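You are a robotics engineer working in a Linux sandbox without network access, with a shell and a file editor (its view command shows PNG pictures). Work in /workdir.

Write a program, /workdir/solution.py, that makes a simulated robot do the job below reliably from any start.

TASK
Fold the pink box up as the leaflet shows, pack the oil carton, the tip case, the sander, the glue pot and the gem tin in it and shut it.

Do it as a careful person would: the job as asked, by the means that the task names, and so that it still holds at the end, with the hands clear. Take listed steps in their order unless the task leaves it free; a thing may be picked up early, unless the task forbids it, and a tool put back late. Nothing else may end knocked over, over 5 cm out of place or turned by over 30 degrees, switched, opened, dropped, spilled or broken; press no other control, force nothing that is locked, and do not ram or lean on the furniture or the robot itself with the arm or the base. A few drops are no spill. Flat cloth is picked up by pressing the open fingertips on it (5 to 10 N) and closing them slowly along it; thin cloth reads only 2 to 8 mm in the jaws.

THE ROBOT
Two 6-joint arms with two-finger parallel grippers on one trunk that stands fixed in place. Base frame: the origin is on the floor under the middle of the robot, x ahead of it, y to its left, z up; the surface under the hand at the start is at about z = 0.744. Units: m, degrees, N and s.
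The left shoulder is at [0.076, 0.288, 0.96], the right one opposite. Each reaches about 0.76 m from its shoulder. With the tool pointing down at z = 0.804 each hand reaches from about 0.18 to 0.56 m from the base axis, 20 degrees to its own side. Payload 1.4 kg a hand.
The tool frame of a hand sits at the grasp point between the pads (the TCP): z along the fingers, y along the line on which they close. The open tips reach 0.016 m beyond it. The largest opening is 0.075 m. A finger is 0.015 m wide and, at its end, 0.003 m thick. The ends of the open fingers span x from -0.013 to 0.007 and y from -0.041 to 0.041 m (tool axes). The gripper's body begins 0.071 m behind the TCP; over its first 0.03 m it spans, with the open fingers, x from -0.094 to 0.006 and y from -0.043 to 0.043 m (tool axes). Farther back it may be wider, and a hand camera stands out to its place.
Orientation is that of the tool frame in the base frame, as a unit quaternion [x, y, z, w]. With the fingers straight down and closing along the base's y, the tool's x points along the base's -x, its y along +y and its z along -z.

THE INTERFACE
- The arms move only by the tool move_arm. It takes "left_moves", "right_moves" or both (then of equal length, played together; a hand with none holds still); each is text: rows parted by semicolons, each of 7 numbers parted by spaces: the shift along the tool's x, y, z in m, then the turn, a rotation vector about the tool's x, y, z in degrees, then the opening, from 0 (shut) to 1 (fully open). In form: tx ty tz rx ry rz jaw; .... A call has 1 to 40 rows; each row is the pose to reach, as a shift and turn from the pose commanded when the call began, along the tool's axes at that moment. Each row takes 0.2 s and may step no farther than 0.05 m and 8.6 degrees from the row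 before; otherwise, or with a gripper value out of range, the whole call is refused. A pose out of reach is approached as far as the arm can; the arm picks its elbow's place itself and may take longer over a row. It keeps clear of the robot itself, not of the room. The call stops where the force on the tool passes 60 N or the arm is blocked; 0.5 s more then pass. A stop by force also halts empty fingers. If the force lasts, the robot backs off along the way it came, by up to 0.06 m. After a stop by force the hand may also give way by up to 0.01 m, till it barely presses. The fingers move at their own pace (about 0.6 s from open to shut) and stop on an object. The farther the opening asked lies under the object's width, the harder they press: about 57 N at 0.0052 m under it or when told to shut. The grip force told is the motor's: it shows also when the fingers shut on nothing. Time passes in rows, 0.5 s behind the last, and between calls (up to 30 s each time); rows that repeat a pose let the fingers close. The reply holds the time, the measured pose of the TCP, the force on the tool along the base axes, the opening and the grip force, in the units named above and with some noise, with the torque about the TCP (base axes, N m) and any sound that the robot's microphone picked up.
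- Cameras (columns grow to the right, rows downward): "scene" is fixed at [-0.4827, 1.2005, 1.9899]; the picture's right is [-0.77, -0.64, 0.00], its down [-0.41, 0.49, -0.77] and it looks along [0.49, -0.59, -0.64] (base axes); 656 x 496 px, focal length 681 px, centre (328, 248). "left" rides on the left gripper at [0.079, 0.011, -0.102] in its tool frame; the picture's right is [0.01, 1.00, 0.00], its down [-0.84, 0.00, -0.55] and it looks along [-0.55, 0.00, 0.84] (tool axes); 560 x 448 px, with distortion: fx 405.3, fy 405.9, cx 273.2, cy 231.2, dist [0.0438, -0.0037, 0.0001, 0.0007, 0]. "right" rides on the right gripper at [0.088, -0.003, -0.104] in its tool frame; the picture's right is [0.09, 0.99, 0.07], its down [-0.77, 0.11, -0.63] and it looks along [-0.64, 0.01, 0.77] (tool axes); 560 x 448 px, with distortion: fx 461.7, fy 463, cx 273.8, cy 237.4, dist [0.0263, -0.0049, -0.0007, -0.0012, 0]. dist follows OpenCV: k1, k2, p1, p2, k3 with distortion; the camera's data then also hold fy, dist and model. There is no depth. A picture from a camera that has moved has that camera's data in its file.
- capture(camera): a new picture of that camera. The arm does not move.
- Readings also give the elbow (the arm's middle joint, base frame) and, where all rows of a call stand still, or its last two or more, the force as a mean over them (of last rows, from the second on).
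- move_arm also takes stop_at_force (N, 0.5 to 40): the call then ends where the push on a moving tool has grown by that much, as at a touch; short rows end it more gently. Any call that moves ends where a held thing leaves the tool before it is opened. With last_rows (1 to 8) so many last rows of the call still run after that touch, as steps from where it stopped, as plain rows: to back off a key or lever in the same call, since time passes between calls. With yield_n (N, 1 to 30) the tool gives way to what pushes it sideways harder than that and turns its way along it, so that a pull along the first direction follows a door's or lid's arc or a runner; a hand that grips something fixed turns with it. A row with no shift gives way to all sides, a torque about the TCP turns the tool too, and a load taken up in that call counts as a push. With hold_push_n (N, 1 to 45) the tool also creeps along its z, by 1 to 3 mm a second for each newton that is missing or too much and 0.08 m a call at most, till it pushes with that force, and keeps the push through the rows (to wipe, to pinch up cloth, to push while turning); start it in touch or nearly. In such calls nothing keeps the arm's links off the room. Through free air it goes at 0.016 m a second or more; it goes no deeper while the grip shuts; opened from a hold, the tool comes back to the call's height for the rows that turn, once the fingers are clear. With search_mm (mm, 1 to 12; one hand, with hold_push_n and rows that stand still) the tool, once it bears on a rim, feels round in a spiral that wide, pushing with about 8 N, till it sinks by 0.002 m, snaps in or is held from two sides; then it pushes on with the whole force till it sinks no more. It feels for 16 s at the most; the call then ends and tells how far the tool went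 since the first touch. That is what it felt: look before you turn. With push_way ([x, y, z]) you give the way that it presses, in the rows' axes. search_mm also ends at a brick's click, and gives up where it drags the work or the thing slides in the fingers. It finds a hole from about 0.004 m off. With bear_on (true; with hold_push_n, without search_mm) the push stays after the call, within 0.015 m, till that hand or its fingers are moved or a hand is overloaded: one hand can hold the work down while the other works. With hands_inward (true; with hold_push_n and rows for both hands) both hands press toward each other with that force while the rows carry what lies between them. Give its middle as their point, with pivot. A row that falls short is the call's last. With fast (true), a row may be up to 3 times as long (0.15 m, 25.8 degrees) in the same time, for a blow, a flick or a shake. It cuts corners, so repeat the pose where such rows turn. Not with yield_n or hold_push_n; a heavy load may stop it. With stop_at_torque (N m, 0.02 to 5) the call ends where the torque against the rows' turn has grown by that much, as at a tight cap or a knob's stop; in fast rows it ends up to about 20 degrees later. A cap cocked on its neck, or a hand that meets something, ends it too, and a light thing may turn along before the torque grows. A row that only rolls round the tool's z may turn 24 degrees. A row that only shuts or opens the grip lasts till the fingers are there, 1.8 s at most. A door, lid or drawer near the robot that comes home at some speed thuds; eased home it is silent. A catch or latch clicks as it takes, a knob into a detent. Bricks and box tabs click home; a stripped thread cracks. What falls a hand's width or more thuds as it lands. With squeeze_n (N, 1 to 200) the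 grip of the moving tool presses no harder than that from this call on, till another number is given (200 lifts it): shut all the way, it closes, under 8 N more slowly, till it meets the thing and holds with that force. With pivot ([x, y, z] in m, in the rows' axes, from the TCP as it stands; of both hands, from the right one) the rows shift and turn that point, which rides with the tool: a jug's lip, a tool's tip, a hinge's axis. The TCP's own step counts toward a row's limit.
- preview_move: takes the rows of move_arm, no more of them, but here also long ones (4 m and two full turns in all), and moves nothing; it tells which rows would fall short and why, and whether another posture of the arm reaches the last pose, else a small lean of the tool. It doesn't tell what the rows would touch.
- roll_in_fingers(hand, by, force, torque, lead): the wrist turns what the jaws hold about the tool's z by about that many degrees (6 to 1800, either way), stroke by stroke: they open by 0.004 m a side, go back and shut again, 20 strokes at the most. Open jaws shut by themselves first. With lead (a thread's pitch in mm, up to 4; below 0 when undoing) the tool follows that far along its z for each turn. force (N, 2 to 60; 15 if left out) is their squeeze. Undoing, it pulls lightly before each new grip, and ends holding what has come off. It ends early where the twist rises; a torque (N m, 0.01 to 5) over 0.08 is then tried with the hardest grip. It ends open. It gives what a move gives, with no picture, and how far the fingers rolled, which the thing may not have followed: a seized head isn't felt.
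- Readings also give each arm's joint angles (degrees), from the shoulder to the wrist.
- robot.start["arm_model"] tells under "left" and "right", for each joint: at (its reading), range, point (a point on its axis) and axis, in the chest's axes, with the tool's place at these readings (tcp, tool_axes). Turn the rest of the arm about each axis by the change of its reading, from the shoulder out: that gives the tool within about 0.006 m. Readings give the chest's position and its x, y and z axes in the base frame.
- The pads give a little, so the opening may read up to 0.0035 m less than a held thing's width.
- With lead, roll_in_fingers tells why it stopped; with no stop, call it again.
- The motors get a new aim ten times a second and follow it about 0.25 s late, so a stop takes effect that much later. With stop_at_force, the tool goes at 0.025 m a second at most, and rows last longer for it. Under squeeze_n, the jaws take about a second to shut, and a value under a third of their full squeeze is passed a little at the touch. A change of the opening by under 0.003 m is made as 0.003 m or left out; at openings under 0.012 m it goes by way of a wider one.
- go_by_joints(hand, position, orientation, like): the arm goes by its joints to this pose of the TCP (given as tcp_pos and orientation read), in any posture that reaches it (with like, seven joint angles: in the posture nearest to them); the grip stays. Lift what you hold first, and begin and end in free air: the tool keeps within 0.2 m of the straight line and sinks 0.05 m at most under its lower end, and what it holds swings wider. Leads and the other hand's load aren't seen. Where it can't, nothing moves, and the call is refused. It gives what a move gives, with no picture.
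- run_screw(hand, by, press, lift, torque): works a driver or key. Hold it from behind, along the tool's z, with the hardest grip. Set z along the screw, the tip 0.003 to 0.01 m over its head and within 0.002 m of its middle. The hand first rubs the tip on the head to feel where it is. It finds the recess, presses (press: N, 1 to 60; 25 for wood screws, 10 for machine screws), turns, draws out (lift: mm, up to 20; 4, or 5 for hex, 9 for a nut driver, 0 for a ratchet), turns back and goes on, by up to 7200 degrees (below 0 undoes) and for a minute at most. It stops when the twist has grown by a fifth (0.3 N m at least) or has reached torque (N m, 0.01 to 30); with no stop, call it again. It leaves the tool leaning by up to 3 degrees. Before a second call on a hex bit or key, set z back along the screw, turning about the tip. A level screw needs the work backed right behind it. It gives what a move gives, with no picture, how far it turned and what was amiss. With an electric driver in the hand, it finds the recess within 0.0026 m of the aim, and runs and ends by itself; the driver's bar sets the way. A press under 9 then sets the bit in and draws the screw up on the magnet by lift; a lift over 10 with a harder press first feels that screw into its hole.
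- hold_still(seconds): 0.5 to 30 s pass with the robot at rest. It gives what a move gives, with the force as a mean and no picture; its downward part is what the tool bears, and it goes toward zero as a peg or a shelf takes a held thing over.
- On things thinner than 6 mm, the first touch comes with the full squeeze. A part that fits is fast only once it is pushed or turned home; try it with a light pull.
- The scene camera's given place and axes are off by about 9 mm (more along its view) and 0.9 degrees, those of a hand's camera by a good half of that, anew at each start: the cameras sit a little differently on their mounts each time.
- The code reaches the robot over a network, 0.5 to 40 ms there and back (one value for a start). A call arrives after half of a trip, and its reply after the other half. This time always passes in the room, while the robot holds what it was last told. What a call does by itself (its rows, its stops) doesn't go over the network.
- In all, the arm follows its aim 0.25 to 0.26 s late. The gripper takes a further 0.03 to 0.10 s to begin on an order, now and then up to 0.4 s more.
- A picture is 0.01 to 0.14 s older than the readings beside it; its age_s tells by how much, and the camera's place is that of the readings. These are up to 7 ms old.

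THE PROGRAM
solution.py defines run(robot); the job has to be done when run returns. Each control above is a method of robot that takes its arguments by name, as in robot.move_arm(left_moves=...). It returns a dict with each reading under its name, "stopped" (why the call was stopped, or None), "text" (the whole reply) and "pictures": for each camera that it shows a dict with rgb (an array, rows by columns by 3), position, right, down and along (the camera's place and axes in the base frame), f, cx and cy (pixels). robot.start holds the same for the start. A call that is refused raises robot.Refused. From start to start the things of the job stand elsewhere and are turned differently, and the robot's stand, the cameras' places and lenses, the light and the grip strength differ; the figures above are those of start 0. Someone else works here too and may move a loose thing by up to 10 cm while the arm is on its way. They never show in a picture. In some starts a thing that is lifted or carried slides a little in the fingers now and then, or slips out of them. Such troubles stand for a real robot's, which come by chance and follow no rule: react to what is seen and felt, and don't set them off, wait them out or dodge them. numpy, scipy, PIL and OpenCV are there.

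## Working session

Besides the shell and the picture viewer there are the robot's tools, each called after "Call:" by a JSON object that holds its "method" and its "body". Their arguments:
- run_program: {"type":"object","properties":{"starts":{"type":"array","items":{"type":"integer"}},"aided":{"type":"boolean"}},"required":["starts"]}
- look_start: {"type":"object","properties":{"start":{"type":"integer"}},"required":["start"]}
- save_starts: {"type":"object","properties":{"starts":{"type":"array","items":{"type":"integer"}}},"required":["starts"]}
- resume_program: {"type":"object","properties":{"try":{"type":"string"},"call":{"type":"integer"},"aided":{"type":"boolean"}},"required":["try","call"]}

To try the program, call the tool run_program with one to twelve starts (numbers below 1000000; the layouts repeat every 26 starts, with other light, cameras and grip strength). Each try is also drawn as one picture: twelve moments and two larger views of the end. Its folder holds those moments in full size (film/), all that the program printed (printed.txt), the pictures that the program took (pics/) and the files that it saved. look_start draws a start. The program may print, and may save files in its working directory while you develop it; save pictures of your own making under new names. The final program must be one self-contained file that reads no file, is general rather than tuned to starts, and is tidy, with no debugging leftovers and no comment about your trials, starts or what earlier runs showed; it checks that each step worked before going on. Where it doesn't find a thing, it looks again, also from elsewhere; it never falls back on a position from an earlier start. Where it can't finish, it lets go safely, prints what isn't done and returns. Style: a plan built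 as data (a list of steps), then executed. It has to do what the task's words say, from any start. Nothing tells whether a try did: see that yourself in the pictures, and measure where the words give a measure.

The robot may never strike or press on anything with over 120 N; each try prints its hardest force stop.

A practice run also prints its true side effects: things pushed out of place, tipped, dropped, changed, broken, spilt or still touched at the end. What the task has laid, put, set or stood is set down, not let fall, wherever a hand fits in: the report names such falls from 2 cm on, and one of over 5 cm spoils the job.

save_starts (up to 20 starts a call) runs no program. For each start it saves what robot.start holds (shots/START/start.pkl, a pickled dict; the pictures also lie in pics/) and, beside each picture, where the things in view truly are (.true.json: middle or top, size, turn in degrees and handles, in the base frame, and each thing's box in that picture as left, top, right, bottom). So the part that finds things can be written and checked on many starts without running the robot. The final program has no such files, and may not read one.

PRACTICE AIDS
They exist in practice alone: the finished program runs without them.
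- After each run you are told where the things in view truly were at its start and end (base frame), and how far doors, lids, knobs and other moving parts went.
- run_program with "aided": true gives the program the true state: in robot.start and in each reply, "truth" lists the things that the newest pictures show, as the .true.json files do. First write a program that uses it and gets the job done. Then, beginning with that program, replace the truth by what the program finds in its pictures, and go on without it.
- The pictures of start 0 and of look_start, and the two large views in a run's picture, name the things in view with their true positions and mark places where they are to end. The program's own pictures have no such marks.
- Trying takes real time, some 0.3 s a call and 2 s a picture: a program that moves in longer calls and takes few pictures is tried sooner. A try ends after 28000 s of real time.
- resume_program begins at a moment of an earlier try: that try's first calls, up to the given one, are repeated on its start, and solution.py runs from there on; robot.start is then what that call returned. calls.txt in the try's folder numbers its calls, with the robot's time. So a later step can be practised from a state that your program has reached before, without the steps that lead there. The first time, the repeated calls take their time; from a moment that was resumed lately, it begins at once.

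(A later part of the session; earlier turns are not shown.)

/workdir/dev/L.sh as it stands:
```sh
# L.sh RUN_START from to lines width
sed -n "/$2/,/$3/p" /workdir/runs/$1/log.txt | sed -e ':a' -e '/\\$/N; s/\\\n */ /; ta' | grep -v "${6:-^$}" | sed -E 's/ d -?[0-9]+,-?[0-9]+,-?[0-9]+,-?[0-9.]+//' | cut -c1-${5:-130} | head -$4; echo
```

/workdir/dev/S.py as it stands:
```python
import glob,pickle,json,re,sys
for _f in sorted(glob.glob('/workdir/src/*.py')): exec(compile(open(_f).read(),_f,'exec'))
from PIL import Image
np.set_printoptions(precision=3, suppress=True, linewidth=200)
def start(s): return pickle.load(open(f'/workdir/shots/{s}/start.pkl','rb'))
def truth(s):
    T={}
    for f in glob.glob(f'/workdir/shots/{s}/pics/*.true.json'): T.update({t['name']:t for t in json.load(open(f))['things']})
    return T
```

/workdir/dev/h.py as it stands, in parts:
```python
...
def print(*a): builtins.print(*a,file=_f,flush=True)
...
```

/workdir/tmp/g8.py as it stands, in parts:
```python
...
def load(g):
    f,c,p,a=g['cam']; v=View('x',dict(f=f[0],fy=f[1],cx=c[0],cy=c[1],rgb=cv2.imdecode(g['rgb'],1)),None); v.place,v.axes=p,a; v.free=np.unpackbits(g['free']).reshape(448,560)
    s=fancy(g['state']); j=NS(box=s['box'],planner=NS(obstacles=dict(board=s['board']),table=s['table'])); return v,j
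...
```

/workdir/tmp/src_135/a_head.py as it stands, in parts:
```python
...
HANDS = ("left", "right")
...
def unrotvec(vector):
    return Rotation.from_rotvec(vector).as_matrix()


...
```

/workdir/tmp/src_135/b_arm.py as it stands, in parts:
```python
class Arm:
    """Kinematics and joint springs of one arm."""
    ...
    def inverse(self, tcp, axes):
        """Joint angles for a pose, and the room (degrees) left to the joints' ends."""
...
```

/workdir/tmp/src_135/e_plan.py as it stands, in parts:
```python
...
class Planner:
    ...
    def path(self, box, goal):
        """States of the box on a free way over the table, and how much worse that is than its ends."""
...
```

```bash
cd /workdir && sed -n '/^@dataclass/,$p' src/h_find.py; bash dev/L.sh 135_start29 '== oil' '== lid' 40 200 '\.stand\|glance'
```

```text
@dataclass
class Good:
    """A thing to pack: the middle of its underside, the heading of its length, its length and its width."""

    origin: np.ndarray
    turn: float
    length: float
    width: float

    @property
    def round(self):
        return self.length == self.width

    def near(self, other):
        return np.linalg.norm(self.origin - other.origin) < 0.02 and abs(wrap(self.turn - other.turn, 180)) < 15

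    @property
    def block(self):
        half = np.array([self.length, self.width, 0]) / 2 * (0.9 if self.round else 1)
        return Block(rot(Z, self.turn), self.origin, -half, half + GOOD * Z)

    @property
    def corners(self):
        block = self.block
        return np.c_[tuple(grid(*zip(block.low, block.high)))] @ block.turn.T + self.origin


BOARD, GOOD = 0.007, 0.017  # heights of the board and of the goods
CUBOIDS = {  # length, width, and how strongly a pixel's log colours show the thing's hue
    "oil carton": (0.070, 0.030, lambda r, g, b: np.minimum(1.4 * (g - r), 1.8 * (g - b))),
    "tip case": (0.068, 0.034, lambda r, g, b: np.minimum(b - g, 0.65 * (b - r))),
    "sander": (0.060, 0.025, lambda r, g, b: np.min([1.2 * (r - g), g - b, 0.38 * (r - b)], 0)),
}


def patches(image, levels):
    """Hulls of a picture's patches that lie above each of these levels."""
    image = cv2.morphologyEx(image, cv2.MORPH_CLOSE, np.ones((3, 3)))
    for level in levels:
        for contour in cv2.findContours(np.uint8(image > level), cv2.RETR_LIST, cv2.CHAIN_APPROX_SIMPLE)[0]:
            if cv2.contourArea(contour, True) < -300:
                yield cv2.convexHull(contour)[:, 0]


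def find_cuboid(view, name, floor):
    """A coloured thing's footprint is where its outline, taken at its top and at its foot, overlaps."""
    length, width, hue = CUBOIDS[name]
    logs = view.logs + 5 * np.maximum(view.logs - np.log(255), 0)  # a clipped colour is brighter than it reads
    shade, found = hue(*logs.transpose(2, 0, 1)) * view.free, []
    for hull in patches(shade, np.geomspace(0.04, 0.6, 24)):
        height = floor(view.on_level(hull.mean(0), TABLE + GOOD))
        area, common = cv2.intersectConvexConvex(*(np.float32(view.on_level(hull, z)[:, :2] * 1000)
                                                   for z in (height + GOOD, height)))
        if area < 500:
            continue
        a, b, c, _ = cv2.boxPoints(cv2.minAreaRect(common)) / 1000
        short, long = sorted((b - a, c - b), key=np.linalg.norm)
        good = Good(np.r_[(a + c) / 2, height], heading(long), np.linalg.norm(long), np.linalg.norm(short))
        if abs(good.length - length) < 0.013 and abs(good.width - width) < 0.01:
            drawn = cv2.fillConvexPoly(np.zeros_like(view.free), cv2.convexHull(np.int32(view.pixels(good.corners).round())), 1)
            rim, around = drawn > cv2.erode(drawn, np.ones((5, 5))), cv2.dilate(drawn, np.ones((7, 7))) > drawn
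            ranks = np.array([10, 15, 20, 30, 45, 60, 80])
            contrast = np.mean(np.percentile(shade[rim], ranks) - np.percentile(shade[around], 100 - ranks))
            if contrast > 0.085 and view.free[around].mean() > 0.8:
                found.append((contrast, good))
    return [(name, good) for _, good in sorted(found, key=lambda pair: pair[0])]


def find_tins(view, floor):
    """The things with a round white label: the glue pot is black around it, the gem tin golden."""
    ring, found = rot(Z, np.arange(0, 360, 10))[:, :, 0], []
    for hull in patches(view.logs.min(2) * view.free, np.arange(4.5, 5.5, 0.08)):
        height = floor(view.on_level(hull.mean(0), TABLE + GOOD))
        label = np.float32(view.on_level(hull, height + GOOD)[:, :2] * 1000)
        middle, radius = cv2.minEnclosingCircle(label)
        roundness, at = cv2.contourArea(label) / (np.pi * radius ** 2), np.r_[np.divide(middle, 1000), height]
        if roundness > 0.87 and 11 < radius < 18:
            rings = view.pixels(at + GOOD * Z + ring * (radius + np.array([-4, 0, 1, 2, 3]))[:, None, None] / 1000)
            green, blue = (view.sample(view.logs[..., k], rings, 1) for k in (1, 2))
            green, blue = green[1:] - np.median(green[0]), blue[1:] - np.median(blue[0])
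            golden, dark = np.percentile((green - blue)[:3].max(0), 60), -np.median(green.min(0))
            if golden + dark > 0.4:
                found.append((roundness, "gem tin" if golden > 0.14 * dark else "glue pot", Good(at, 0, 0.035, 0.035)))
    found.sort(key=lambda entry: entry[0])
    return [(name, good) for k, (_, name, good) in enumerate(found)
            if all(np.linalg.norm(good.origin - better.origin) > 0.02 for *_, better in found[k + 1:])]


def find_goods(view, floor):
    """The best sighting of each thing; floor gives the height on which a thing lies at a place."""
    return dict(sum((find_cuboid(view, name, floor) for name in CUBOIDS), find_tins(view, floor)))
== oil carton #652 t1036 cpu106
  sight v208 glu 2,-5,0 san 4,-3,-1
  sight v211 oil 2,0,1 tip 2,-0,-0 san 2,-1,-1
  sight v214 glu 2,-1,0 san 3,-0,-1
  sight v217 oil 2,-1,0 tip 2,-1,-0 san 2,-1,-1
  sight v220 gem 3,-3,0
 > stow #677
  sight v224 gem 3,-1,0
    settle 2,0,0 e 0,0,-0  gap 34.1  gap 34.1  settle 0,0,0 e -2,-1,-1  sight v227
  sight v230 gem 4,-3,0 IN -21,-68
 > stow #707
  sight v234 glu 1,-3,0 san 4,-1,-0
    settle 0,0,0 e -1,-1,0  gap 0.0  oil carton: the fingers missed the glue pot
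  look v237 0.80 (370,114,-21) 
  sight v240 oil 2,-2,1 tip 0,-2,-0 san 2,-1,-0
  sight v243 oil 1,1,1
  sight v246 glu -2,-1,0 tip -5,-3,-0 san -2,-1,-1
 > stow #747
  sight v250 glu 2,-1,0
    settle 0,0,0 e -0,-1,-1  gap 31.0  gap 31.0  settle 1,2,0 e 0,-1,0  sight v253 glu 4,-2,0 IN -19,-25
 > stow #771
  sight v257 oil 6,-0,1 tip 3,-1,-0
    settle 0,0,0 e -1,-1,0  gap 35.7  gap 35.7  settle 0,0,0 e -1,-1,1  sight v260 tip 4,-2,-1 IN -21,38
 > stow #792
  sight v264 oil 0,3,-0
    settle 0,0,0 e 1,-2,1  gap 30.7  gap 30.7  settle 0,0,0 e -3,-3,1  sight v267 oil 4,-1,1 IN 26,31
== tip case #813 t1246 cpu127
== sander #813 t1246 cpu127
 > stow #813
  sight v271 san 8,-8,0
    settle 0,0,0 e 0,-2,-0  gap 24.8  gap 24.8  settle 0,0,0 e -2,-4,-1  sight v274 san 6,-2,-0 IN 29,-55
== glue pot #834 t1282 cpu129
== gem tin #834 t1282 cpu129
== lid #834 t1282 cpu129
```

```bash
cd /workdir && bash dev/L.sh 135_start48 '== back wall' '== end' 24 170; bash dev/L.sh 135_start29 '== front wall' '== back' 24 210;
```

```text
== back wall #444 t665 cpu72
 > raise_back #444
  shift to 380,220 40
  look v145 0.93 (379,222,40) 
  .stand left -,-,3.2,-,-,-,-,-,2.7,-,-,-,-,-,-,-,-,-,-,-,3.0,-,-,- rej0 14s
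  glance v148 0.92 (377,219,40) IW=90/88
  look v151 0.93 (375,214,39) WT=90/90 BW=44/? LID=18/18
 > crease_lid #477
  .stand left 0.5,- rej0 0s
  glance v154 0.81 (372,212,39) RBE=89/92 BW=43/44
  !! 485 left hand out of reach, approached as far as the arm can: row 13 (row 13: the arm would meet the robot's body;
back wall: a pose was out of reach
  look v157 0.63 (337,228,52) LBE=89/92 BW=55/? LID=34/40
  look v160 0.44 (327,204,51) LBE=92/92 BW=49/49
  look v163 0.35 (325,202,51) 
 > crease_lid #508
  shift to 400,180 0
  look v166 0.18 (397,131,-4) tilt14 LID=21/34 FL=0/26
  look v169 0.46 (417,65,88) tilt14 LBE=85/92 RBE=84/91 BW=25/? LID=37/34
  look v172 0.42 (417,66,88) tilt14 BW=26/36
back wall: the box is not to be made out
  look v175 0.13 (399,109,-2) tilt14 LBE=91/92 RBE=89/91 BW=88/36 LID=18/34
  look v178 0.38 (421,61,91) tilt16 RBE=82/91 BW=29/37 LID=29/34
  look v181 0.41 (421,58,90) tilt15 RBE=78/91 BW=26/37 LID=32/33

== front wall #296 t424 cpu44
 > front_draft #296
  .stand right 1.0,0.2 rej0 1s
  glance v115 0.77 (509,155,-0) LS=89/89
  look v121 0.79 (512,160,-1) LS=85/84 FW=38/38 IW=7/1
 > front_draft #318
  .stand right -,0.5 rej1 0s
  glance v124 0.73 (512,163,-1) LS=90/90
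    gap 8.4 -0,15,16
  look v130 0.82 (510,154,-12) LS=86/86 LFE=87/88 RFE=89/88 FW=51/52 WT=47/53 IW=70/64
 > front_draft #354
  .stand right -,0.4 rej0 0s
  glance v133 0.79 (510,155,-12) LS=90/89
    gap 8.4 0,13,8
  off right 1,12,8
    settle 0,0,0 e -4,2,-8  look v139 0.85 (499,133,-27) WT=41/51 IW=76/66
 > front_draft #403
  .stand right 1.6,0.3 rej0 0s
  !! 407 left hand out of reach, approached as far as the arm can: row 5 (row 5: the arm would meet the other arm; shor
front wall: a pose was out of reach
  look v145 0.86 (498,133,-26) LS=87/87 RBE=91/92 WT=58/51 IW=58/66
 > front_draft #425
  shift to 460,140 0
  look v148 0.76 (458,137,-0) WT=50/51 IW=61/64
```

```bash
cd /workdir; python3 - <<'E'
import pickle,glob,collections,re
C=collections.Counter(); ex={}
for f in glob.glob('runs/135_*/log.pkl'):
    for s,kw,t in pickle.load(open(f,'rb'))['previews']:
        k=re.sub(r'[-\d.]+(, [\d]+)*','#',t)[:200]; C[k]+=1; ex[k]=t
for k,n in C.most_common(5): print(n,ex[k][:330].replace('\n','|'))
E
sed -n '483,494p' runs/135_start48/calls.txt | tr '\n' ';' | cut -c1-600; echo; sed -n '405,409p' runs/135_start29/calls.txt | tr '\n' ';'; python3 dev/V.py 135_start48 3 0.75 o157 o160
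```

```text
1511 every row is in reach
29 left hand would fall short: row 16, 17, 18 (row 16: the arm would meet the other arm; short by 0.012 m and 0.0 degrees; another posture of the arm reaches the last pose)
22 right hand would fall short: row 10, 11 (row 10: the arm would meet the robot's body; short by 0.009 m and 1.0 degrees; another posture of the arm reaches the last pose)
21 left hand would fall short: row 10, 11, 16, 17, 18, 19 (row 10: the arm would meet the other arm; short by 0.049 m and 21.0 degrees; no clear posture reaches the last pose from here; it does with the tool turned by [-13.0, -7.0, 0.0] degrees about the base axes)
18 left hand would fall short: row 18, 23, 24, 25, 26, 27, 28, 29, 30, 31 (row 18: the arm would meet the robot's body; short by 0.015 m and 3.0 degrees; no clear posture reaches the last pose from here; it does with the tool turned by [-6.0, 13.0, -3.0] degrees about the base axes)
483 743.5 s capture;484 746.8 s move_arm;485 750.2 s move_arm;486 750.9 s go_by_joints;487 751.7 s go_by_joints;488 752.5 s go_by_joints;489 753.2 s go_by_joints;490 754.9 s move_arm;491 756.2 s move_arm;492 757.0 s go_by_joints;493 757.8 s go_by_joints;494 757.9 s preview_move;

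405 591.6 s preview_move;406 597.4 s move_arm;407 599.0 s move_arm;408 599.7 s go_by_joints;409 600.5 s go_by_joints;
```

View /workdir/tmp/a.png

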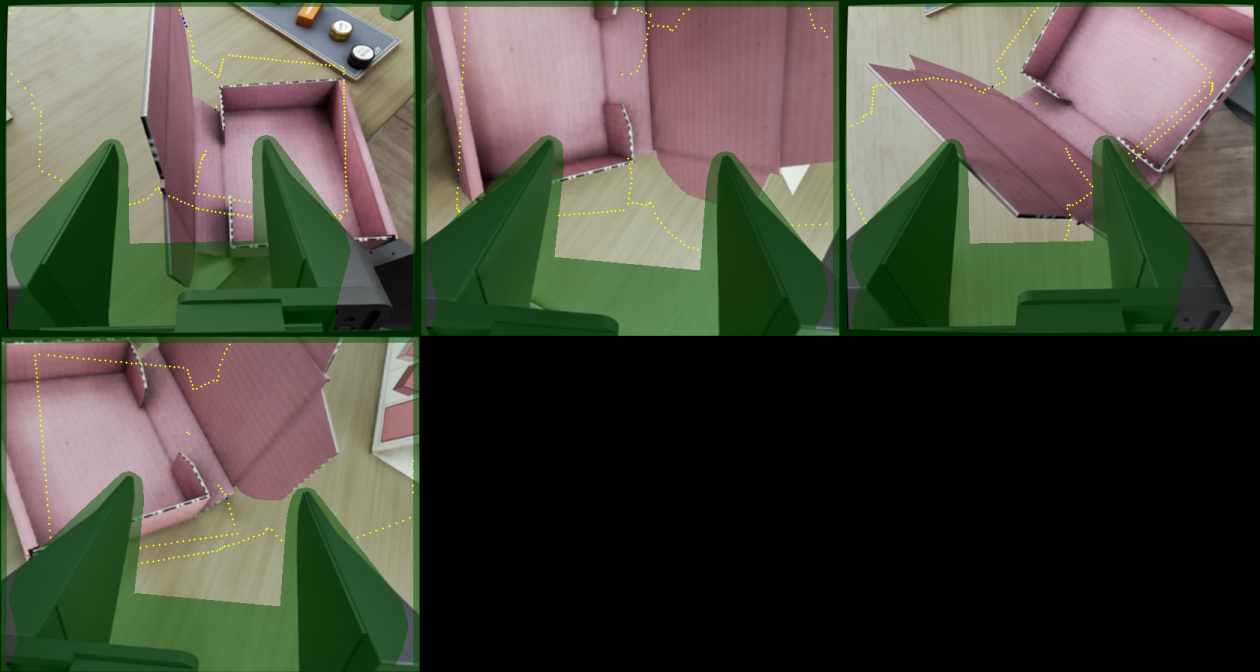

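```bash
cd /workdir && cat src/b_arm.py | sed -n '1,50p'; cat > tmp/p1.py <<'E'
import sys; sys.argv=['x']
exec(open('/workdir/dev/V.py').read())
import re
rows=[]
for f in sorted(glob.glob('/workdir/runs/135_*')+glob.glob('/workdir/runs/123_*')+glob.glob('/workdir/runs/118_*')):
    if not os.path.exists(f+'/log.pkl'): continue
    P=pickle.load(open(f+'/log.pkl','rb')); arms={h:Arm(P['start'],h) for h in HANDS}
    for n,(sent,kw,t) in enumerate(P['previews']):
        if len(kw)<2: continue
        Q={}
        for h in HANDS:
            v=np.array([r.split() for r in kw[h+'_moves'].split(';')],float); o,A=sent[h]
            Q[h]=arms[h].inverse(o+v[:,:3]@A.T+arms[h].shift,A@unrotvec(np.radians(v[:,3:6])))[0]
        bad=re.findall(r"(\w+) hand would fall short: row (\d+)[^(]*\(row \d+: ([^;]*); short by ([\d.]+) m and ([\d.]+)",t)
        rows.append((f[-11:],n,Q,bad))
pickle.dump(rows,open('/workdir/tmp/prev.pkl','wb')); print(len(rows))
import collections; print(collections.Counter((b[0],b[2]) for r in rows for b in r[3]))
E
python3 tmp/p1.py
```

```text
class Arm:
    """Kinematics and joint springs of one arm."""

    JOINTS = [0, 1, 3, 4, 5, 6]
    SQUARE = np.array([0.0, 0.0, 90.0, 0.0, 90.0, 0.0])  # upper arm upright, the rest level
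    STIFFNESS = np.array([80.0, 80.0, 80.0, 10.0, 10.0, 10.0])  # N m / rad

    # Balls (mm) that fill a finger (tool x, z, radius), the gripper (tool x, y, z, radius)
    # and the arm (link, ahead of and above the wrist in the square posture, radius).
    FINGER = np.array([(2, 13, 3), (-7, 13, 3), (2, 0, 4), (-16, 0, 4), (0, -14, 6), (-26, -14, 6),
                       (-2, -29, 8), (-20, -29, 8), (-38, -29, 8), (-5, -44, 11), (-30, -44, 11),
                       (-58, -46, 11), (-82, -56, 11)]) / 1000
    GRIPPER = np.array([(x, y, -66, 18) for x in (-8, -42, -76) for y in (-28, 28)]
                       + [(-44, 0, z, 31) for z in (-95, -130, -165)]
                       + [(20, 0, -110, 10), (50, 0, -110, 10), (90, 0, -113, 22)]) / 1000
    LINKS = [(3, 74, 55, 38), (3, 30, 40, 28), (2, 0, 0, 40), (2, -60, 0, 32), (2, -110, 0, 32),
             (2, -160, 0, 32), (2, -210, -10, 40), (2, -245, -60, 60)]
    RADII = np.r_[FINGER[:, 2], FINGER[:, 2], GRIPPER[:, 3], np.array(LINKS)[:, 3] / 1000]
    FINGERS = 2 * len(FINGER)
    GROUPS = np.split(np.arange(len(RADII)), [13, 26, 32, 35, 38, 41])  # balls that make one convex part

    def __init__(self, start, hand):
        model = start["arm_model"][hand]
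        chest, origin = np.array(start["chest axes"]), np.array(start["chest position"])
        self.shift = np.zeros(3)  # where the arm truly stands, from where the model has it
        self.zero = np.array(model["at"])[self.JOINTS]
        self.limits = np.array(model["range"])[self.JOINTS]
        self.points = np.array(model["point"])[self.JOINTS] @ chest + origin
        axes = np.array(model["axis"])[self.JOINTS] @ chest
        self.axes = axes / np.linalg.norm(axes, axis=1)[:, None]
        self.tcp = np.array(model["tcp"]) @ chest + origin
        self.tool = unrotvec(rotvec((np.array(model["tool_axes"]) @ chest).T))
        links, shifts = self.links(self.SQUARE)
        self.tcp, self.tool = self.forward(self.SQUARE)
        self.points = np.einsum("kij,kj->ki", links, self.points) + shifts
        self.axes = np.round(np.einsum("kij,kj->ki", links, self.axes))
        self.zero = self.SQUARE

    def links(self, q):
        """Turn and shift of each link from where it is in the square posture."""
        turn, shift, turns, shifts = np.eye(3), self.shift, [], []
        for k, (point, axis) in enumerate(zip(self.points, self.axes)):
            after = turn @ rot(axis, q[..., k] - self.zero[k])
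            turn, shift = after, shift + (turn - after) @ point
            turns.append(turn)
            shifts.append(shift)
        return np.stack(turns, -3), np.stack(shifts, -2)

    def forward(self, q):
        turns, shifts = self.links(q)
4317
Counter({('left', 'the arm would meet the other arm'): 261, ('right', "the arm would meet the robot's body"): 133, ('right', 'the arm would meet the other arm'): 109, ('left', "the arm would meet the robot's body"): 85, ('left', 'joint 6 at its end (1 is at the shoulder)'): 6, ('left', "the arm can't take that pose from this posture"): 5, ('left', 'joint 4 at its end (1 is at the shoulder)'): 1})
```

```bash
cd /workdir && wc -l src/* && cat src/j_job.py
```

```text
    66 src/a_head.py
   113 src/b_arm.py
   209 src/c_rig.py
   140 src/d_box.py
   156 src/e_plan.py
   107 src/f_view.py
   181 src/g_eyes.py
   199 src/h_find.py
   226 src/i_strokes.py
   140 src/j_job.py
   327 src/k_fold.py
   151 src/l_pack.py
   105 src/m_shut.py
    46 src/z_run.py
  2166 total


class Job:
    """What is known of the work, and the doings that all steps share."""

    def __init__(self, robot):
        self.rig = Rig(robot)
        self.eyes, self.planner = Eyes(self.rig), Planner(self.rig)
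        self.box = Box(np.array([0.4, 0.15, TABLE]), 0)  # where to look first
        self.goods = {}  # where each thing to pack was last seen
        self.unseen = {}  # where a close look has failed to show a thing
        self.packed = {}  # where each packed thing lies, in the box's own axes
        self.begun = []  # hands and joint angles with which the latest move began
        self.achieved = set()

    @property
    def loose(self):
        """The creases that are bent, and not locked by the front wall's tabs."""
        locked = LOCKED if "front wall" in self.achieved else ()
        return [name for name, angle in self.box.angles.items() if abs(angle) > 3 and name not in locked]

    def choose(self, boxes, strokes):
        """Cost, route and ways of the best pair of candidates that the robot's own check allows."""
        for cost, ways in islice(self.planner.ranking(boxes, strokes), 7):
            route, price = self.planner.route({h: way[0] for h, way in ways.items()}, boxes[0])
            if price < 2 and self.rig.allows(route, ways):
                return cost, route, ways
        return np.inf, None, None

    def engage(self, choice):
        """Bring the hands to the beginnings of the chosen ways."""
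        _, route, ways = choice
        if not ways:
            raise Failed("the hands find no room")
        self.begun = list(zip(HANDS, route[-1]))
        self.rig.travel(route, {h: way[0] for h, way in ways.items()})
        return next(iter(ways)), *ways.values()

    def cheapest(self, drafts):
        return min((self.choose(*draft) for draft in drafts), key=lambda choice: choice[0])

    def viewer(self, hand, target, count=1, swing=0, dip=60):
        return viewing(hand, self.eyes.mount[hand], target, swing - 50 * SIGN[hand], count, dip)

    def pictures(self, targets, swing=0, dip=60):
        self.engage(self.choose([self.box], [self.viewer(h, target, 1, swing, dip) for h, target in zip(HANDS, targets)]))
        return [self.eyes.take(camera) for camera in Eyes.CAMERAS]

    def adopt(self, box, share, enough=Eyes.ENOUGH):
        if share > enough:
            self.box, self.planner.table = box, box.origin[2] - CARD / 2
        return share > enough

    def look(self, *creases):
        """Find the box's place and the angles of these creases, from elsewhere if need be."""
        views, middles = [], [self.box.place(name, PANELS[name].outline.mean(0)) for name in creases]
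        targets = [np.mean([self.box.rim.mean(0), *middles * 3], 0)] * 2
        if "inner wall" in creases:  # which may stand edge-on to the usual views
            views += self.pictures(targets, 20, 38)
        for swing, enough in ((0, 0.7), (30, 0.6), (-30, Eyes.ENOUGH)):
            views += self.pictures(targets, swing)
            box = self.eyes.search(views, self.eyes.relocate(views[-3:], self.box) if swing else self.box, creases)
            if self.adopt(*self.eyes.fit(views, box, sorted({*creases, *self.loose}), enough=enough), enough):
                return
        raise Failed("the box is not to be made out")

    def glance(self, *creases):
        """Follow a small shift of the box and the folding of these creases, with the hands where they are."""
        views, box = [self.eyes.take(camera) for camera in Eyes.CAMERAS], self.box
        for name in creases:
            box = self.eyes.scan(views, box, name)
        if not self.adopt(*self.eyes.fit(views, box, sorted({*creases, *self.loose}), (20, 12, 8, 5, 3))):
            raise Failed("the box is not where it was")
        if np.abs(self.box.rim - box.rim).max() > 0.04:
            raise Failed("the box has moved")

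    def stand(self, draft, station):
        """Choose how to do a move. If it can't be done well here, first shift the box toward the station."""
        choice = self.cheapest(draft(self.box, h) for h in HANDS)
        least, goal = choice[0] + self.planner.overhang(self.box.origin) - 0.5, None
        for count, box in enumerate(self.planner.stations(self.box, station) if least > 0.5 else ()):
            cost = self.cheapest(draft(box, h) for h in HANDS)[0]
            if cost < least:
                least, goal = cost, box
            if least < 0.6 + 0.1 * count:
                break
        if goal:
            self.shift(goal)
            return self.cheapest(draft(self.box, h) for h in HANDS * 2)
        return choice

    def shift(self, goal):
        """Move the box: by a side if one stands, else with fingertips on its floor."""
        path = self.planner.path(self.box, goal)[0]
        boxes = [path[0]] * 2 + path + [path[-1]] * 2
        strokes = [gripping(h, boxes, side_grip(side), [0.45] * 2 + [0] * len(path) + [0.45] * 2)
                   for h in HANDS for side in self.box.standing]
        hand, way, _ = self.engage(self.cheapest(
            (boxes, [stroke, self.viewer(OTHER[stroke.hand], self.box.origin, len(boxes))])
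            for stroke in strokes or [sliding(h, boxes) for h in HANDS]))
        self.rig.move({hand: way[1:3]}, rows=4)
        self.rig.move({hand: [aim.shifted(0.004 * Z) if strokes else aim for aim in way[2:-2]]}, 0.06)
        self.rig.move({hand: way[-3:]}, rows=3)
        self.box = goal
        self.look()

    @contextmanager
    def holding(self, draft, station):
        """One hand holds the box while the other does a move. Gives that hand, its way and the holder's.

        The draft makes the box's states and both hands' strokes from a box and the working hand."""
        hand, way, hold = self.engage(self.stand(draft, station))
        planned = self.box
        self.rig.move({OTHER[hand]: hold[1:4]}, 0.06, 4)
        self.glance()
        way, hold = ([aim.carried(planned, self.box) for aim in aims] for aims in (way, hold))
        yield hand, way, hold
        self.rig.move({OTHER[hand]: hold[2::-1]}, rows=3)

    def let_go(self):
        """Open what grips and draw both hands back along their fingers."""
        rig = self.rig
        rig.relax()
        rig.squeeze, top = 200, self.box.rim[:, 2].max() + 0.03
        opened = {h: replace(aim, jaw=min(1, aim.jaw + 0.25)) for h, aim in rig.aim.items()}
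        with suppress(Failed):
            rig.move(opened, rows=3)
            rig.move({h: backed(aim, 0.06 * (aim.at[2] < top)) for h, aim in opened.items()})
        rig.relax()

    def expect(self, hand, least, most, complaint):
        if not least < self.rig.gap(hand) < most:
            raise Failed(complaint)

    def recover(self, subject):
        self.planner.shunned += self.begun
        self.let_go()
        with suppress(Failed):
            if "blank" in self.achieved:
                self.look(*FRONT if subject in FRONT else [name for name in PANELS if name in subject])
```

```bash
cd /workdir && cat src/l_pack.py && cat src/g_eyes.py
```

```text
GOODS = ("oil carton", "tip case", "sander", "glue pot", "gem tin")
# Places on the floor (mm) that leave room for the fingers, the wings and the flap.
CUBOID_SLOTS = [(29, -41, 0), (29, 37, 0), (-21, 40, 0)]
TIN_SLOTS = [(-21, -21, 0), (-21, -62, 0)]


def free_slots(job, good):
    slots = np.array(TIN_SLOTS if good.round else CUBOID_SLOTS) / 1000
    taken = sum((other.block.distance(slots) < 0.01 for other in job.packed.values()), np.zeros(len(slots)))
    return slots[taken == taken.min()] + CARD / 2 * Z


def floor_at(job, place):
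    place = np.r_[place[:2], job.box.origin[2]]
    on_board, in_box = (block.distance(place) < 0.001 for block in (job.planner.obstacles["board"], job.box.slab("floor")))
    return job.planner.table + (CARD if in_box else BOARD * on_board)


def tick_off(job):
    """Count as packed what lies in the box, clear of where the wings and the flap come down."""
    for name, good in list(job.goods.items()):
        inside = replace(good, origin=(good.origin - job.box.origin) @ rot(Z, job.box.turn),
                         turn=0 if good.round else good.turn - job.box.turn)
        u, v, _ = inside.corners.T
        if -0.058 < u.min() and u.max() < 0.08 and abs(v).max() < 0.089:
            forget(job, name)
            job.packed[name] = inside


def note(job, goods):
    job.goods |= goods
    job.planner.obstacles |= {name: good.block for name, good in goods.items()}
    return goods


def sight(job, views):
    """Note the unpacked goods that the views show, and return them."""
    return note(job, {name: good for view in views for name, good in find_goods(view, partial(floor_at, job)).items()
                      if name not in job.packed})


def forget(job, name):
    del job.planner.obstacles[name]
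    return job.goods.pop(name)


def seek(job, name, *first):
    """Look for a thing: at the given places, then on and around the board and the box."""
    board, box = job.planner.obstacles["board"], job.box.origin
    board.high[2] = BOARD  # from now on each thing on it is kept clear of singly
    around = [board.shift + board.turn @ (x, y, 0) for x, y in ((0, 0), (0.13, 0), (-0.13, 0), (0, 0.1), (0, -0.1))]
    for place, swing in zip((*first, *around, (board.shift + box) / 2, box), cycle((-30, 10))):
        with suppress(Failed):
            if name in sight(job, job.pictures([box, place], swing, 78)[:2]):
                return tick_off(job)
    raise Failed(f"the {name} is nowhere to be seen")


def effort(job, good):
    """The cost of the best way to pick a thing up."""
    return min(job.planner.rate(picking(h, good), repeat(job.box), 1)[1][0] for h in HANDS)


def rake(job, name):
    """Rake a thing over the board to where it is easier to pick up. Tells whether that was worth while."""
    def trouble(by):
        way = good.corners + np.linspace(0.3, 1, 4)[:, None, None] * by
        room = min([other.block.distance(way).mean(0).min() for other in job.goods.values()], default=1)
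        moved = replace(good, origin=good.origin + by)
        return effort(job, moved) + 0.4 * shortfall(max(room, 0), 0.015) + 50 * max(board.distance(moved.origin + 0.3 * by), 0)

    board, now, good = job.planner.obstacles["board"], effort(job, job.goods[name]), forget(job, name)
    length, turn = grid((0.04, 0.07), np.arange(0, 360, 30) + good.turn)
    shifts = length[:, None] * rot(Z, turn)[:, :, 0]
    troubles = np.array([trouble(by) for by in shifts])
    note(job, {name: good})
    strokes = [raking(h, name, good, shifts[k], troubles[k] - troubles.min()) for k in np.argsort(troubles)[:8] for h in HANDS]
    choice = job.cheapest(([job.box] * 5, [stroke, job.viewer(OTHER[stroke.hand], job.box.origin, 5)]) for stroke in strokes)
    if troubles.min() + choice[0] / 2 + 0.3 > now:
        return False
    hand, way, _ = job.engage(choice)
    forget(job, name)
    job.rig.settle(hand, way[1:])
    seek(job, name, way[3].at)
    return True


@contextmanager
def carrying(job, hand):
    """If a move fails, lower what the hand holds before it is let go."""
    try:
        yield
    except Failed:
        aim = job.rig.aim[hand].about(TIP)
        if job.rig.gap(hand) > 0.012:
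            job.rig.move({hand: replace(aim.shifted((floor_at(job, aim.at) + 0.01 - aim.at[2]) * Z), jaw=0)}, 0.04)
        raise


def stow(job, name):
    """Take a thing with a light grip, set it down in its slot and see where it lies."""
    def draft(box, hand):
        return [box] * 8, [packing(hand, planned, box, free_slots(job, planned)), job.viewer(OTHER[hand], box.origin, 8)]

    rig, planned = job.rig, job.goods[name]
    hand, way, _ = job.engage(job.stand(draft, (0.34, 0.04, -25)))
    box = job.box
    job.glance()
    forget(job, name)
    if name not in sight(job, [job.eyes.take(hand)]):
        before, job.unseen[name] = job.unseen.get(name), planned
        if not (before and before.near(planned)):
            raise Failed(f"the {name} is not to be seen from close by")
        note(job, {name: planned})  # a look from elsewhere has shown that it does lie here
    good = job.goods[name]
    if not good.near(planned):
        raise Failed(f"the {name} is not where it was")
    good = replace(forget(job, name), turn=planned.turn + wrap(good.turn - planned.turn, 180))
    _, above, hover, grasp, lifted = (aim.carried(planned, good) for aim in way[:5])
    over, low, laid = (replace(aim.carried(box, job.box), jaw=0) for aim in way[5:])

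    rig.squeeze = 7
    rig.move({hand: above})
    if rig.settle(hand, [hover, grasp])[2] < -0.006:
        raise Failed(f"the fingers do not get down beside the {name}")
    rig.move({hand: [replace(rig.aim[hand], jaw=0)] * 2}, rows=8)
    job.expect(hand, 0.018, 0.045, f"the fingers missed the {name}")
    with carrying(job, hand):
        rig.move({hand: replace(lifted, jaw=0)})
        rig.travel(job.planner.route({hand: over}, job.box)[0], {hand: over})
        job.expect(hand, 0.012, 0.045, f"the {name} has slipped out")
        rig.settle(hand, [low, replace(laid, force=-Z)])
    jaw = (rig.gap(hand) + 0.012) / OPENING
    rig.move({hand: [replace(rig.aim[hand], jaw=jaw), replace(over, jaw=jaw)]}, rows=5)
    rig.squeeze = 200
    seek(job, name, job.box.origin, laid.at)


def pack(job, name):
    """A thing that is hard to get at waits for the easier ones, or is raked to a better place."""
    for missing in (other for other in GOODS if other not in job.goods | job.packed):
        with suppress(Failed):
            seek(job, missing)
    if name not in job.packed and job.goods:
        efforts = {other: effort(job, good) for other, good in job.goods.items()}
        first = name if efforts.get(name, 1) < 0.7 else min(efforts, key=efforts.get)
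        if efforts[first] < 0.7 or not rake(job, first):
            stow(job, first)
    return name in job.packed


def screws(axes, points):
    """Motions that turn about these axes, as shift of the origin and turn."""
    return np.c_[np.cross(points, axes), axes]


class Eyes:
    """Takes pictures and fits the box to them. Each fit also improves what is known of the cameras.

    A camera's errors: six joint offsets (rad), shift (m) and turn (rad) on its mount, shift of
    the arm's foot, and the width (pixels) by which pink bleeds over an edge."""

    CAMERAS = (*HANDS, "scene")
    ENOUGH = 0.45  # share of the edges that a good fit explains
    HAND_ERRORS = np.r_[0.015, 0.02, 0.02, 0.035, 0.035, 0.035, [0.004] * 3, [0.006] * 3, [0.004] * 3, 0.5]
    SCENE_ERRORS = np.r_[[0.001] * 6, [0.008] * 3, [0.01] * 3, [0.001] * 3, 0.5]
    JITTER = np.r_[0.0015, 0.002, 0.002, 0.004, 0.004, 0.004, [0.0003] * 3, [0.0005] * 6, 0.3]  # anew in each picture

    def __init__(self, rig):
        self.rig, self.mount = rig, {}
        for camera in self.CAMERAS:
            picture = rig.robot.start["pictures"][camera]
            place, axes = rig.reading(camera) if camera in HANDS else (np.zeros(3), np.eye(3))
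            lens = unrotvec(rotvec(np.array([picture["right"], picture["down"], picture["along"]]).T))
            self.mount[camera] = (picture["position"] - place) @ axes, axes.T @ lens
        self.known = np.r_[np.zeros(48), TABLE]  # the cameras' errors, then the table's height
        self.weights = np.diag(np.r_[self.HAND_ERRORS, self.HAND_ERRORS, self.SCENE_ERRORS, 0.008] ** -2)
        self.level = {}  # for each camera, the pinkness that parts card from table

    def errors(self, camera):
        return slice(16 * self.CAMERAS.index(camera), 16 * self.CAMERAS.index(camera) + 16)

    def seat(self, view, errors):
        """Give a view the pose that these errors mean; return the motion that each of them makes."""
        place, axes, joints = np.zeros(3), np.eye(3), np.zeros((6, 6))
        if view.camera in HANDS:
            arm, q = self.rig.arm[view.camera], view.q + np.degrees(errors[:6])
            (place, axes), joints = arm.forward(q), screws(*arm.hinges(q))
            place = place - arm.shift
        shift, turn = self.mount[view.camera]
        view.place, view.axes = place + errors[12:15] + axes @ (shift + errors[6:9]), axes @ unrotvec(errors[9:12]) @ turn
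        return np.vstack([joints, np.c_[axes.T, np.zeros((3, 3))], screws(axes.T, view.place), np.eye(3, 6)])

    def take(self, camera):
        rig = self.rig
        picture = rig.robot.capture(camera=camera)["pictures"][camera]
        view = View(camera, picture, rig.joints(camera) if camera in HANDS else None)
        self.seat(view, self.known[self.errors(camera)])
        for h in HANDS:
            view.hide(rig.arm[h].balls(rig.joints(h) + rig.offset[h], rig.gap(h) / OPENING))
        self.tint(view)
        return view

    def tint(self, view):
        """Mark a view's pixels from 1 for card to -1 for anything else."""
        level = self.level.get(view.camera)
        if level is None:
            x, y = grid(np.arange(0.3, 0.8, 0.01), np.arange(-0.4, 0.5, 0.01))
            pixels = view.pixels(np.c_[x, y, np.full(len(x), self.known[-1])])
            values = view.sample(view.pink, pixels)[view.sample(view.free, pixels) > 0]
            level = np.percentile(values, 20) + 0.05 if len(values) else 0.06
        view.card = np.clip((view.pink - level) / 0.06, -1, 1).astype(np.float32)

    def see_fingertips(self, hand, views):
        """Correct a camera's seat by where its pictures show the tips of the open fingers."""
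        view, mount = copy(views[0]), slice(self.errors(hand).start + 6, self.errors(hand).start + 12)
        brightest = np.exp(np.max([v.logs.mean(2) for v in views], 0))

        def expected(errors, z=0.016):
            view.place, view.axes = self.mount[hand][0] + errors[:3], unrotvec(errors[3:]) @ self.mount[hand][1]
            return view.pixels(np.array([[0.0055, side * 0.0397, z] for side in (1, -1)]))

        seen, span = [], np.arange(-40, 40, 0.5)
        for at, root in zip(expected(self.known[mount]), expected(self.known[mount], 0)):
            window = at + span[:, None, None] * unit(at - root) + span[:, None] * (unit(at - root) @ [[0, 1], [-1, 0]])
            shades = view.sample(brightest, window, 1)
            parts = cv2.connectedComponents(np.uint8(shades < np.percentile(shades, [1, 70]).mean()))[1]
            finger = parts == np.bincount(parts[0], parts[0] > 0).argmax()
            top = np.flatnonzero(finger.sum(1) > 2).max(initial=0)
            if not (6 < top < len(span) - 3 and 0 < finger[top - 6].sum() < 36):
                return
            seen += list(window[top, round(np.flatnonzero(finger[top - 6]).mean())])
        rows = np.zeros((4, len(self.known)))
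        rows[:, mount] = approx_fprime(self.known[mount], lambda errors: expected(errors).ravel(), 1e-5)
        self.weights += rows.T @ rows
        self.known += np.linalg.solve(self.weights, rows.T @ (seen - expected(self.known[mount]).ravel()))

    def learn_levels(self, views, box, ranks=(25, 70)):
        """Part card from table halfway between these percentiles of the pinkness on the box and around it."""
        for camera in {view.camera for view in views}:
            inside, outside = [], []
            for view in (view for view in views if view.camera == camera):
                near = cv2.blur((view.render(box) > 0).astype(np.float32), (9, 9))
                around = cv2.dilate(near, np.ones((25, 25))) > 0.01
                inside += list(view.pink[(near > 0.99) & (view.free > 0)][::7])
                outside += list(view.pink[around & (near < 0.01) & (view.free > 0)][::3])
            if min(len(inside), len(outside)) > 200:
                self.level[camera] = 0.55 * np.percentile(inside, ranks[0]) + 0.45 * np.percentile(outside, ranks[1])
        for view in views:
            self.tint(view)

    @staticmethod
    def likeliest(views, boxes):
        """The box that agrees best with the views; without good reason, the creases stay as in the first."""
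        return max(boxes, key=lambda box: sum(view.agreement(box) for view in views)
                   - sum(abs(box.angles[name] - boxes[0].angles[name]) for name in PANELS) / 2)

    def scan(self, views, box, *names):
        tries = [box.folded(dict(zip(names, angles))) for angles in zip(*grid(*[range(-45, 110, 5 * len(names))] * len(names)))]
        return self.likeliest(views, [box] + [b for b in tries if b.possible(names)])

    def relocate(self, views, box):
        """Roughly where a box has got to that was moved far."""
        shifts = np.arange(-0.12, 0.13, 0.03)
        return self.likeliest(views, [box.nudged(by, ()) for by in zip(*grid(shifts, shifts, range(-60, 61, 15)))])

    def search(self, views, box, names):
        """Move the box and the named creases until it agrees best with the views."""
        steps = np.diag([0.002, 0.002, 1] + [2] * len(names))
        pairs = [steps[3 + k] - steps[3 + names.index(PANELS[name].parent)]
                 for k, name in enumerate(names) if PANELS[name].parent in names]
        if names == FRONT:
            box = self.scan(views, box, *names)
        for size in (8, 4, 2, 1):
            for name in names if size > 2 else ():
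                box = self.scan(views, box, name)
            for _ in range(4):
                before = box
                for step in (*steps, *pairs):
                    tries = [box.nudged(sign * size * step, names) for sign in (1, -1)]
                    box = self.likeliest(views, [box] + [b for b in tries if b.possible(names)])
                if box is before:
                    break
        return box

    def fit(self, views, box, names=(), reaches=(10, 6, 4, 3), shown=(), enough=ENOUGH):
        """Lay the box's edges on those in the views. Returns it and the share of edge points that fit.

        If it is roughly known where each view shows the box, the first round goes by that."""
        start = np.r_[self.known, np.zeros(3 + len(names) + 16 * len(views))]
        prior = block_diag(self.weights, np.diag(np.r_[0.02, 0.02, 5.0, [6] * len(names), np.tile(self.JITTER, len(views))] ** -2))
        state, own = start.copy(), 52 + len(names)

        def current():
            return replace(box, origin=np.r_[box.origin[:2], state[48] + CARD / 2]).nudged(state[49:own], names)

        for reach in reaches:
            now, rows, misses = current(), [np.zeros((0, len(state)))], [np.zeros(0)]
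            creases = {n: screws([now.frame(n)[0] @ PANELS[n].hinge], now.place(n, PANELS[n].crease))[0] for n in names}
            for k, view in enumerate(views):
                lasting, passing = self.errors(view.camera), slice(own + 16 * k, own + 16 * k + 16)
                errors = state[lasting] + state[passing]
                motions = np.zeros((len(state), 7))
                motions[lasting] = motions[passing] = block_diag(-self.seat(view, errors), 1)
                motions[48:51, :3] = Z, X, Y
                motions[51, :6] = np.radians(screws([Z], now.origin))
                for name, flat, normals in view.edges(now):
                    for i, crease in enumerate(names):
                        motions[52 + i, :6] = np.radians(creases[crease]) * (crease in lineage(name))
                    points = now.place(name, flat)
                    at = view.pixels(points)
                    slope = ((view.pixels(points[:, None] + 1e-4 * np.eye(3)) - at[:, None]) * normals[:, None]).sum(2) / 1e-4
                    rows.append(np.c_[slope, np.cross(points, slope), np.ones(len(at))] @ motions.T)
                    misses.append(((view.pixels(shown[k].place(name, flat)) - at) * normals).sum(1) if shown
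                                  else view.nearest_edge(at + errors[15] * normals, normals, reach))
            rows, misses, shown = np.vstack(rows), np.concatenate(misses), ()
            count, rows, misses = len(rows), rows[np.isfinite(misses)], misses[np.isfinite(misses)]
            step = np.zeros(len(state))
            for scale in (reach, reach / 2, reach / 3, reach / 4):
                trust = 3 / reach ** 2 / (1 + ((misses - rows @ step) / scale) ** 2)
                weights = prior + rows.T @ (trust[:, None] * rows)
                step = np.linalg.solve(weights, rows.T @ (trust * misses) + prior @ (start - state))
            state += step
        share = (np.abs(misses - rows @ step) < 1.5).sum() / max(count, 40)
        if share > enough:
            self.known, self.weights = state[:49], np.linalg.inv(np.linalg.inv(weights)[:49, :49])
            for h in HANDS:
                errors = self.known[self.errors(h)]
                self.rig.offset[h], self.rig.arm[h].shift = np.degrees(errors[:6]), errors[12:15]
        return current(), share
```

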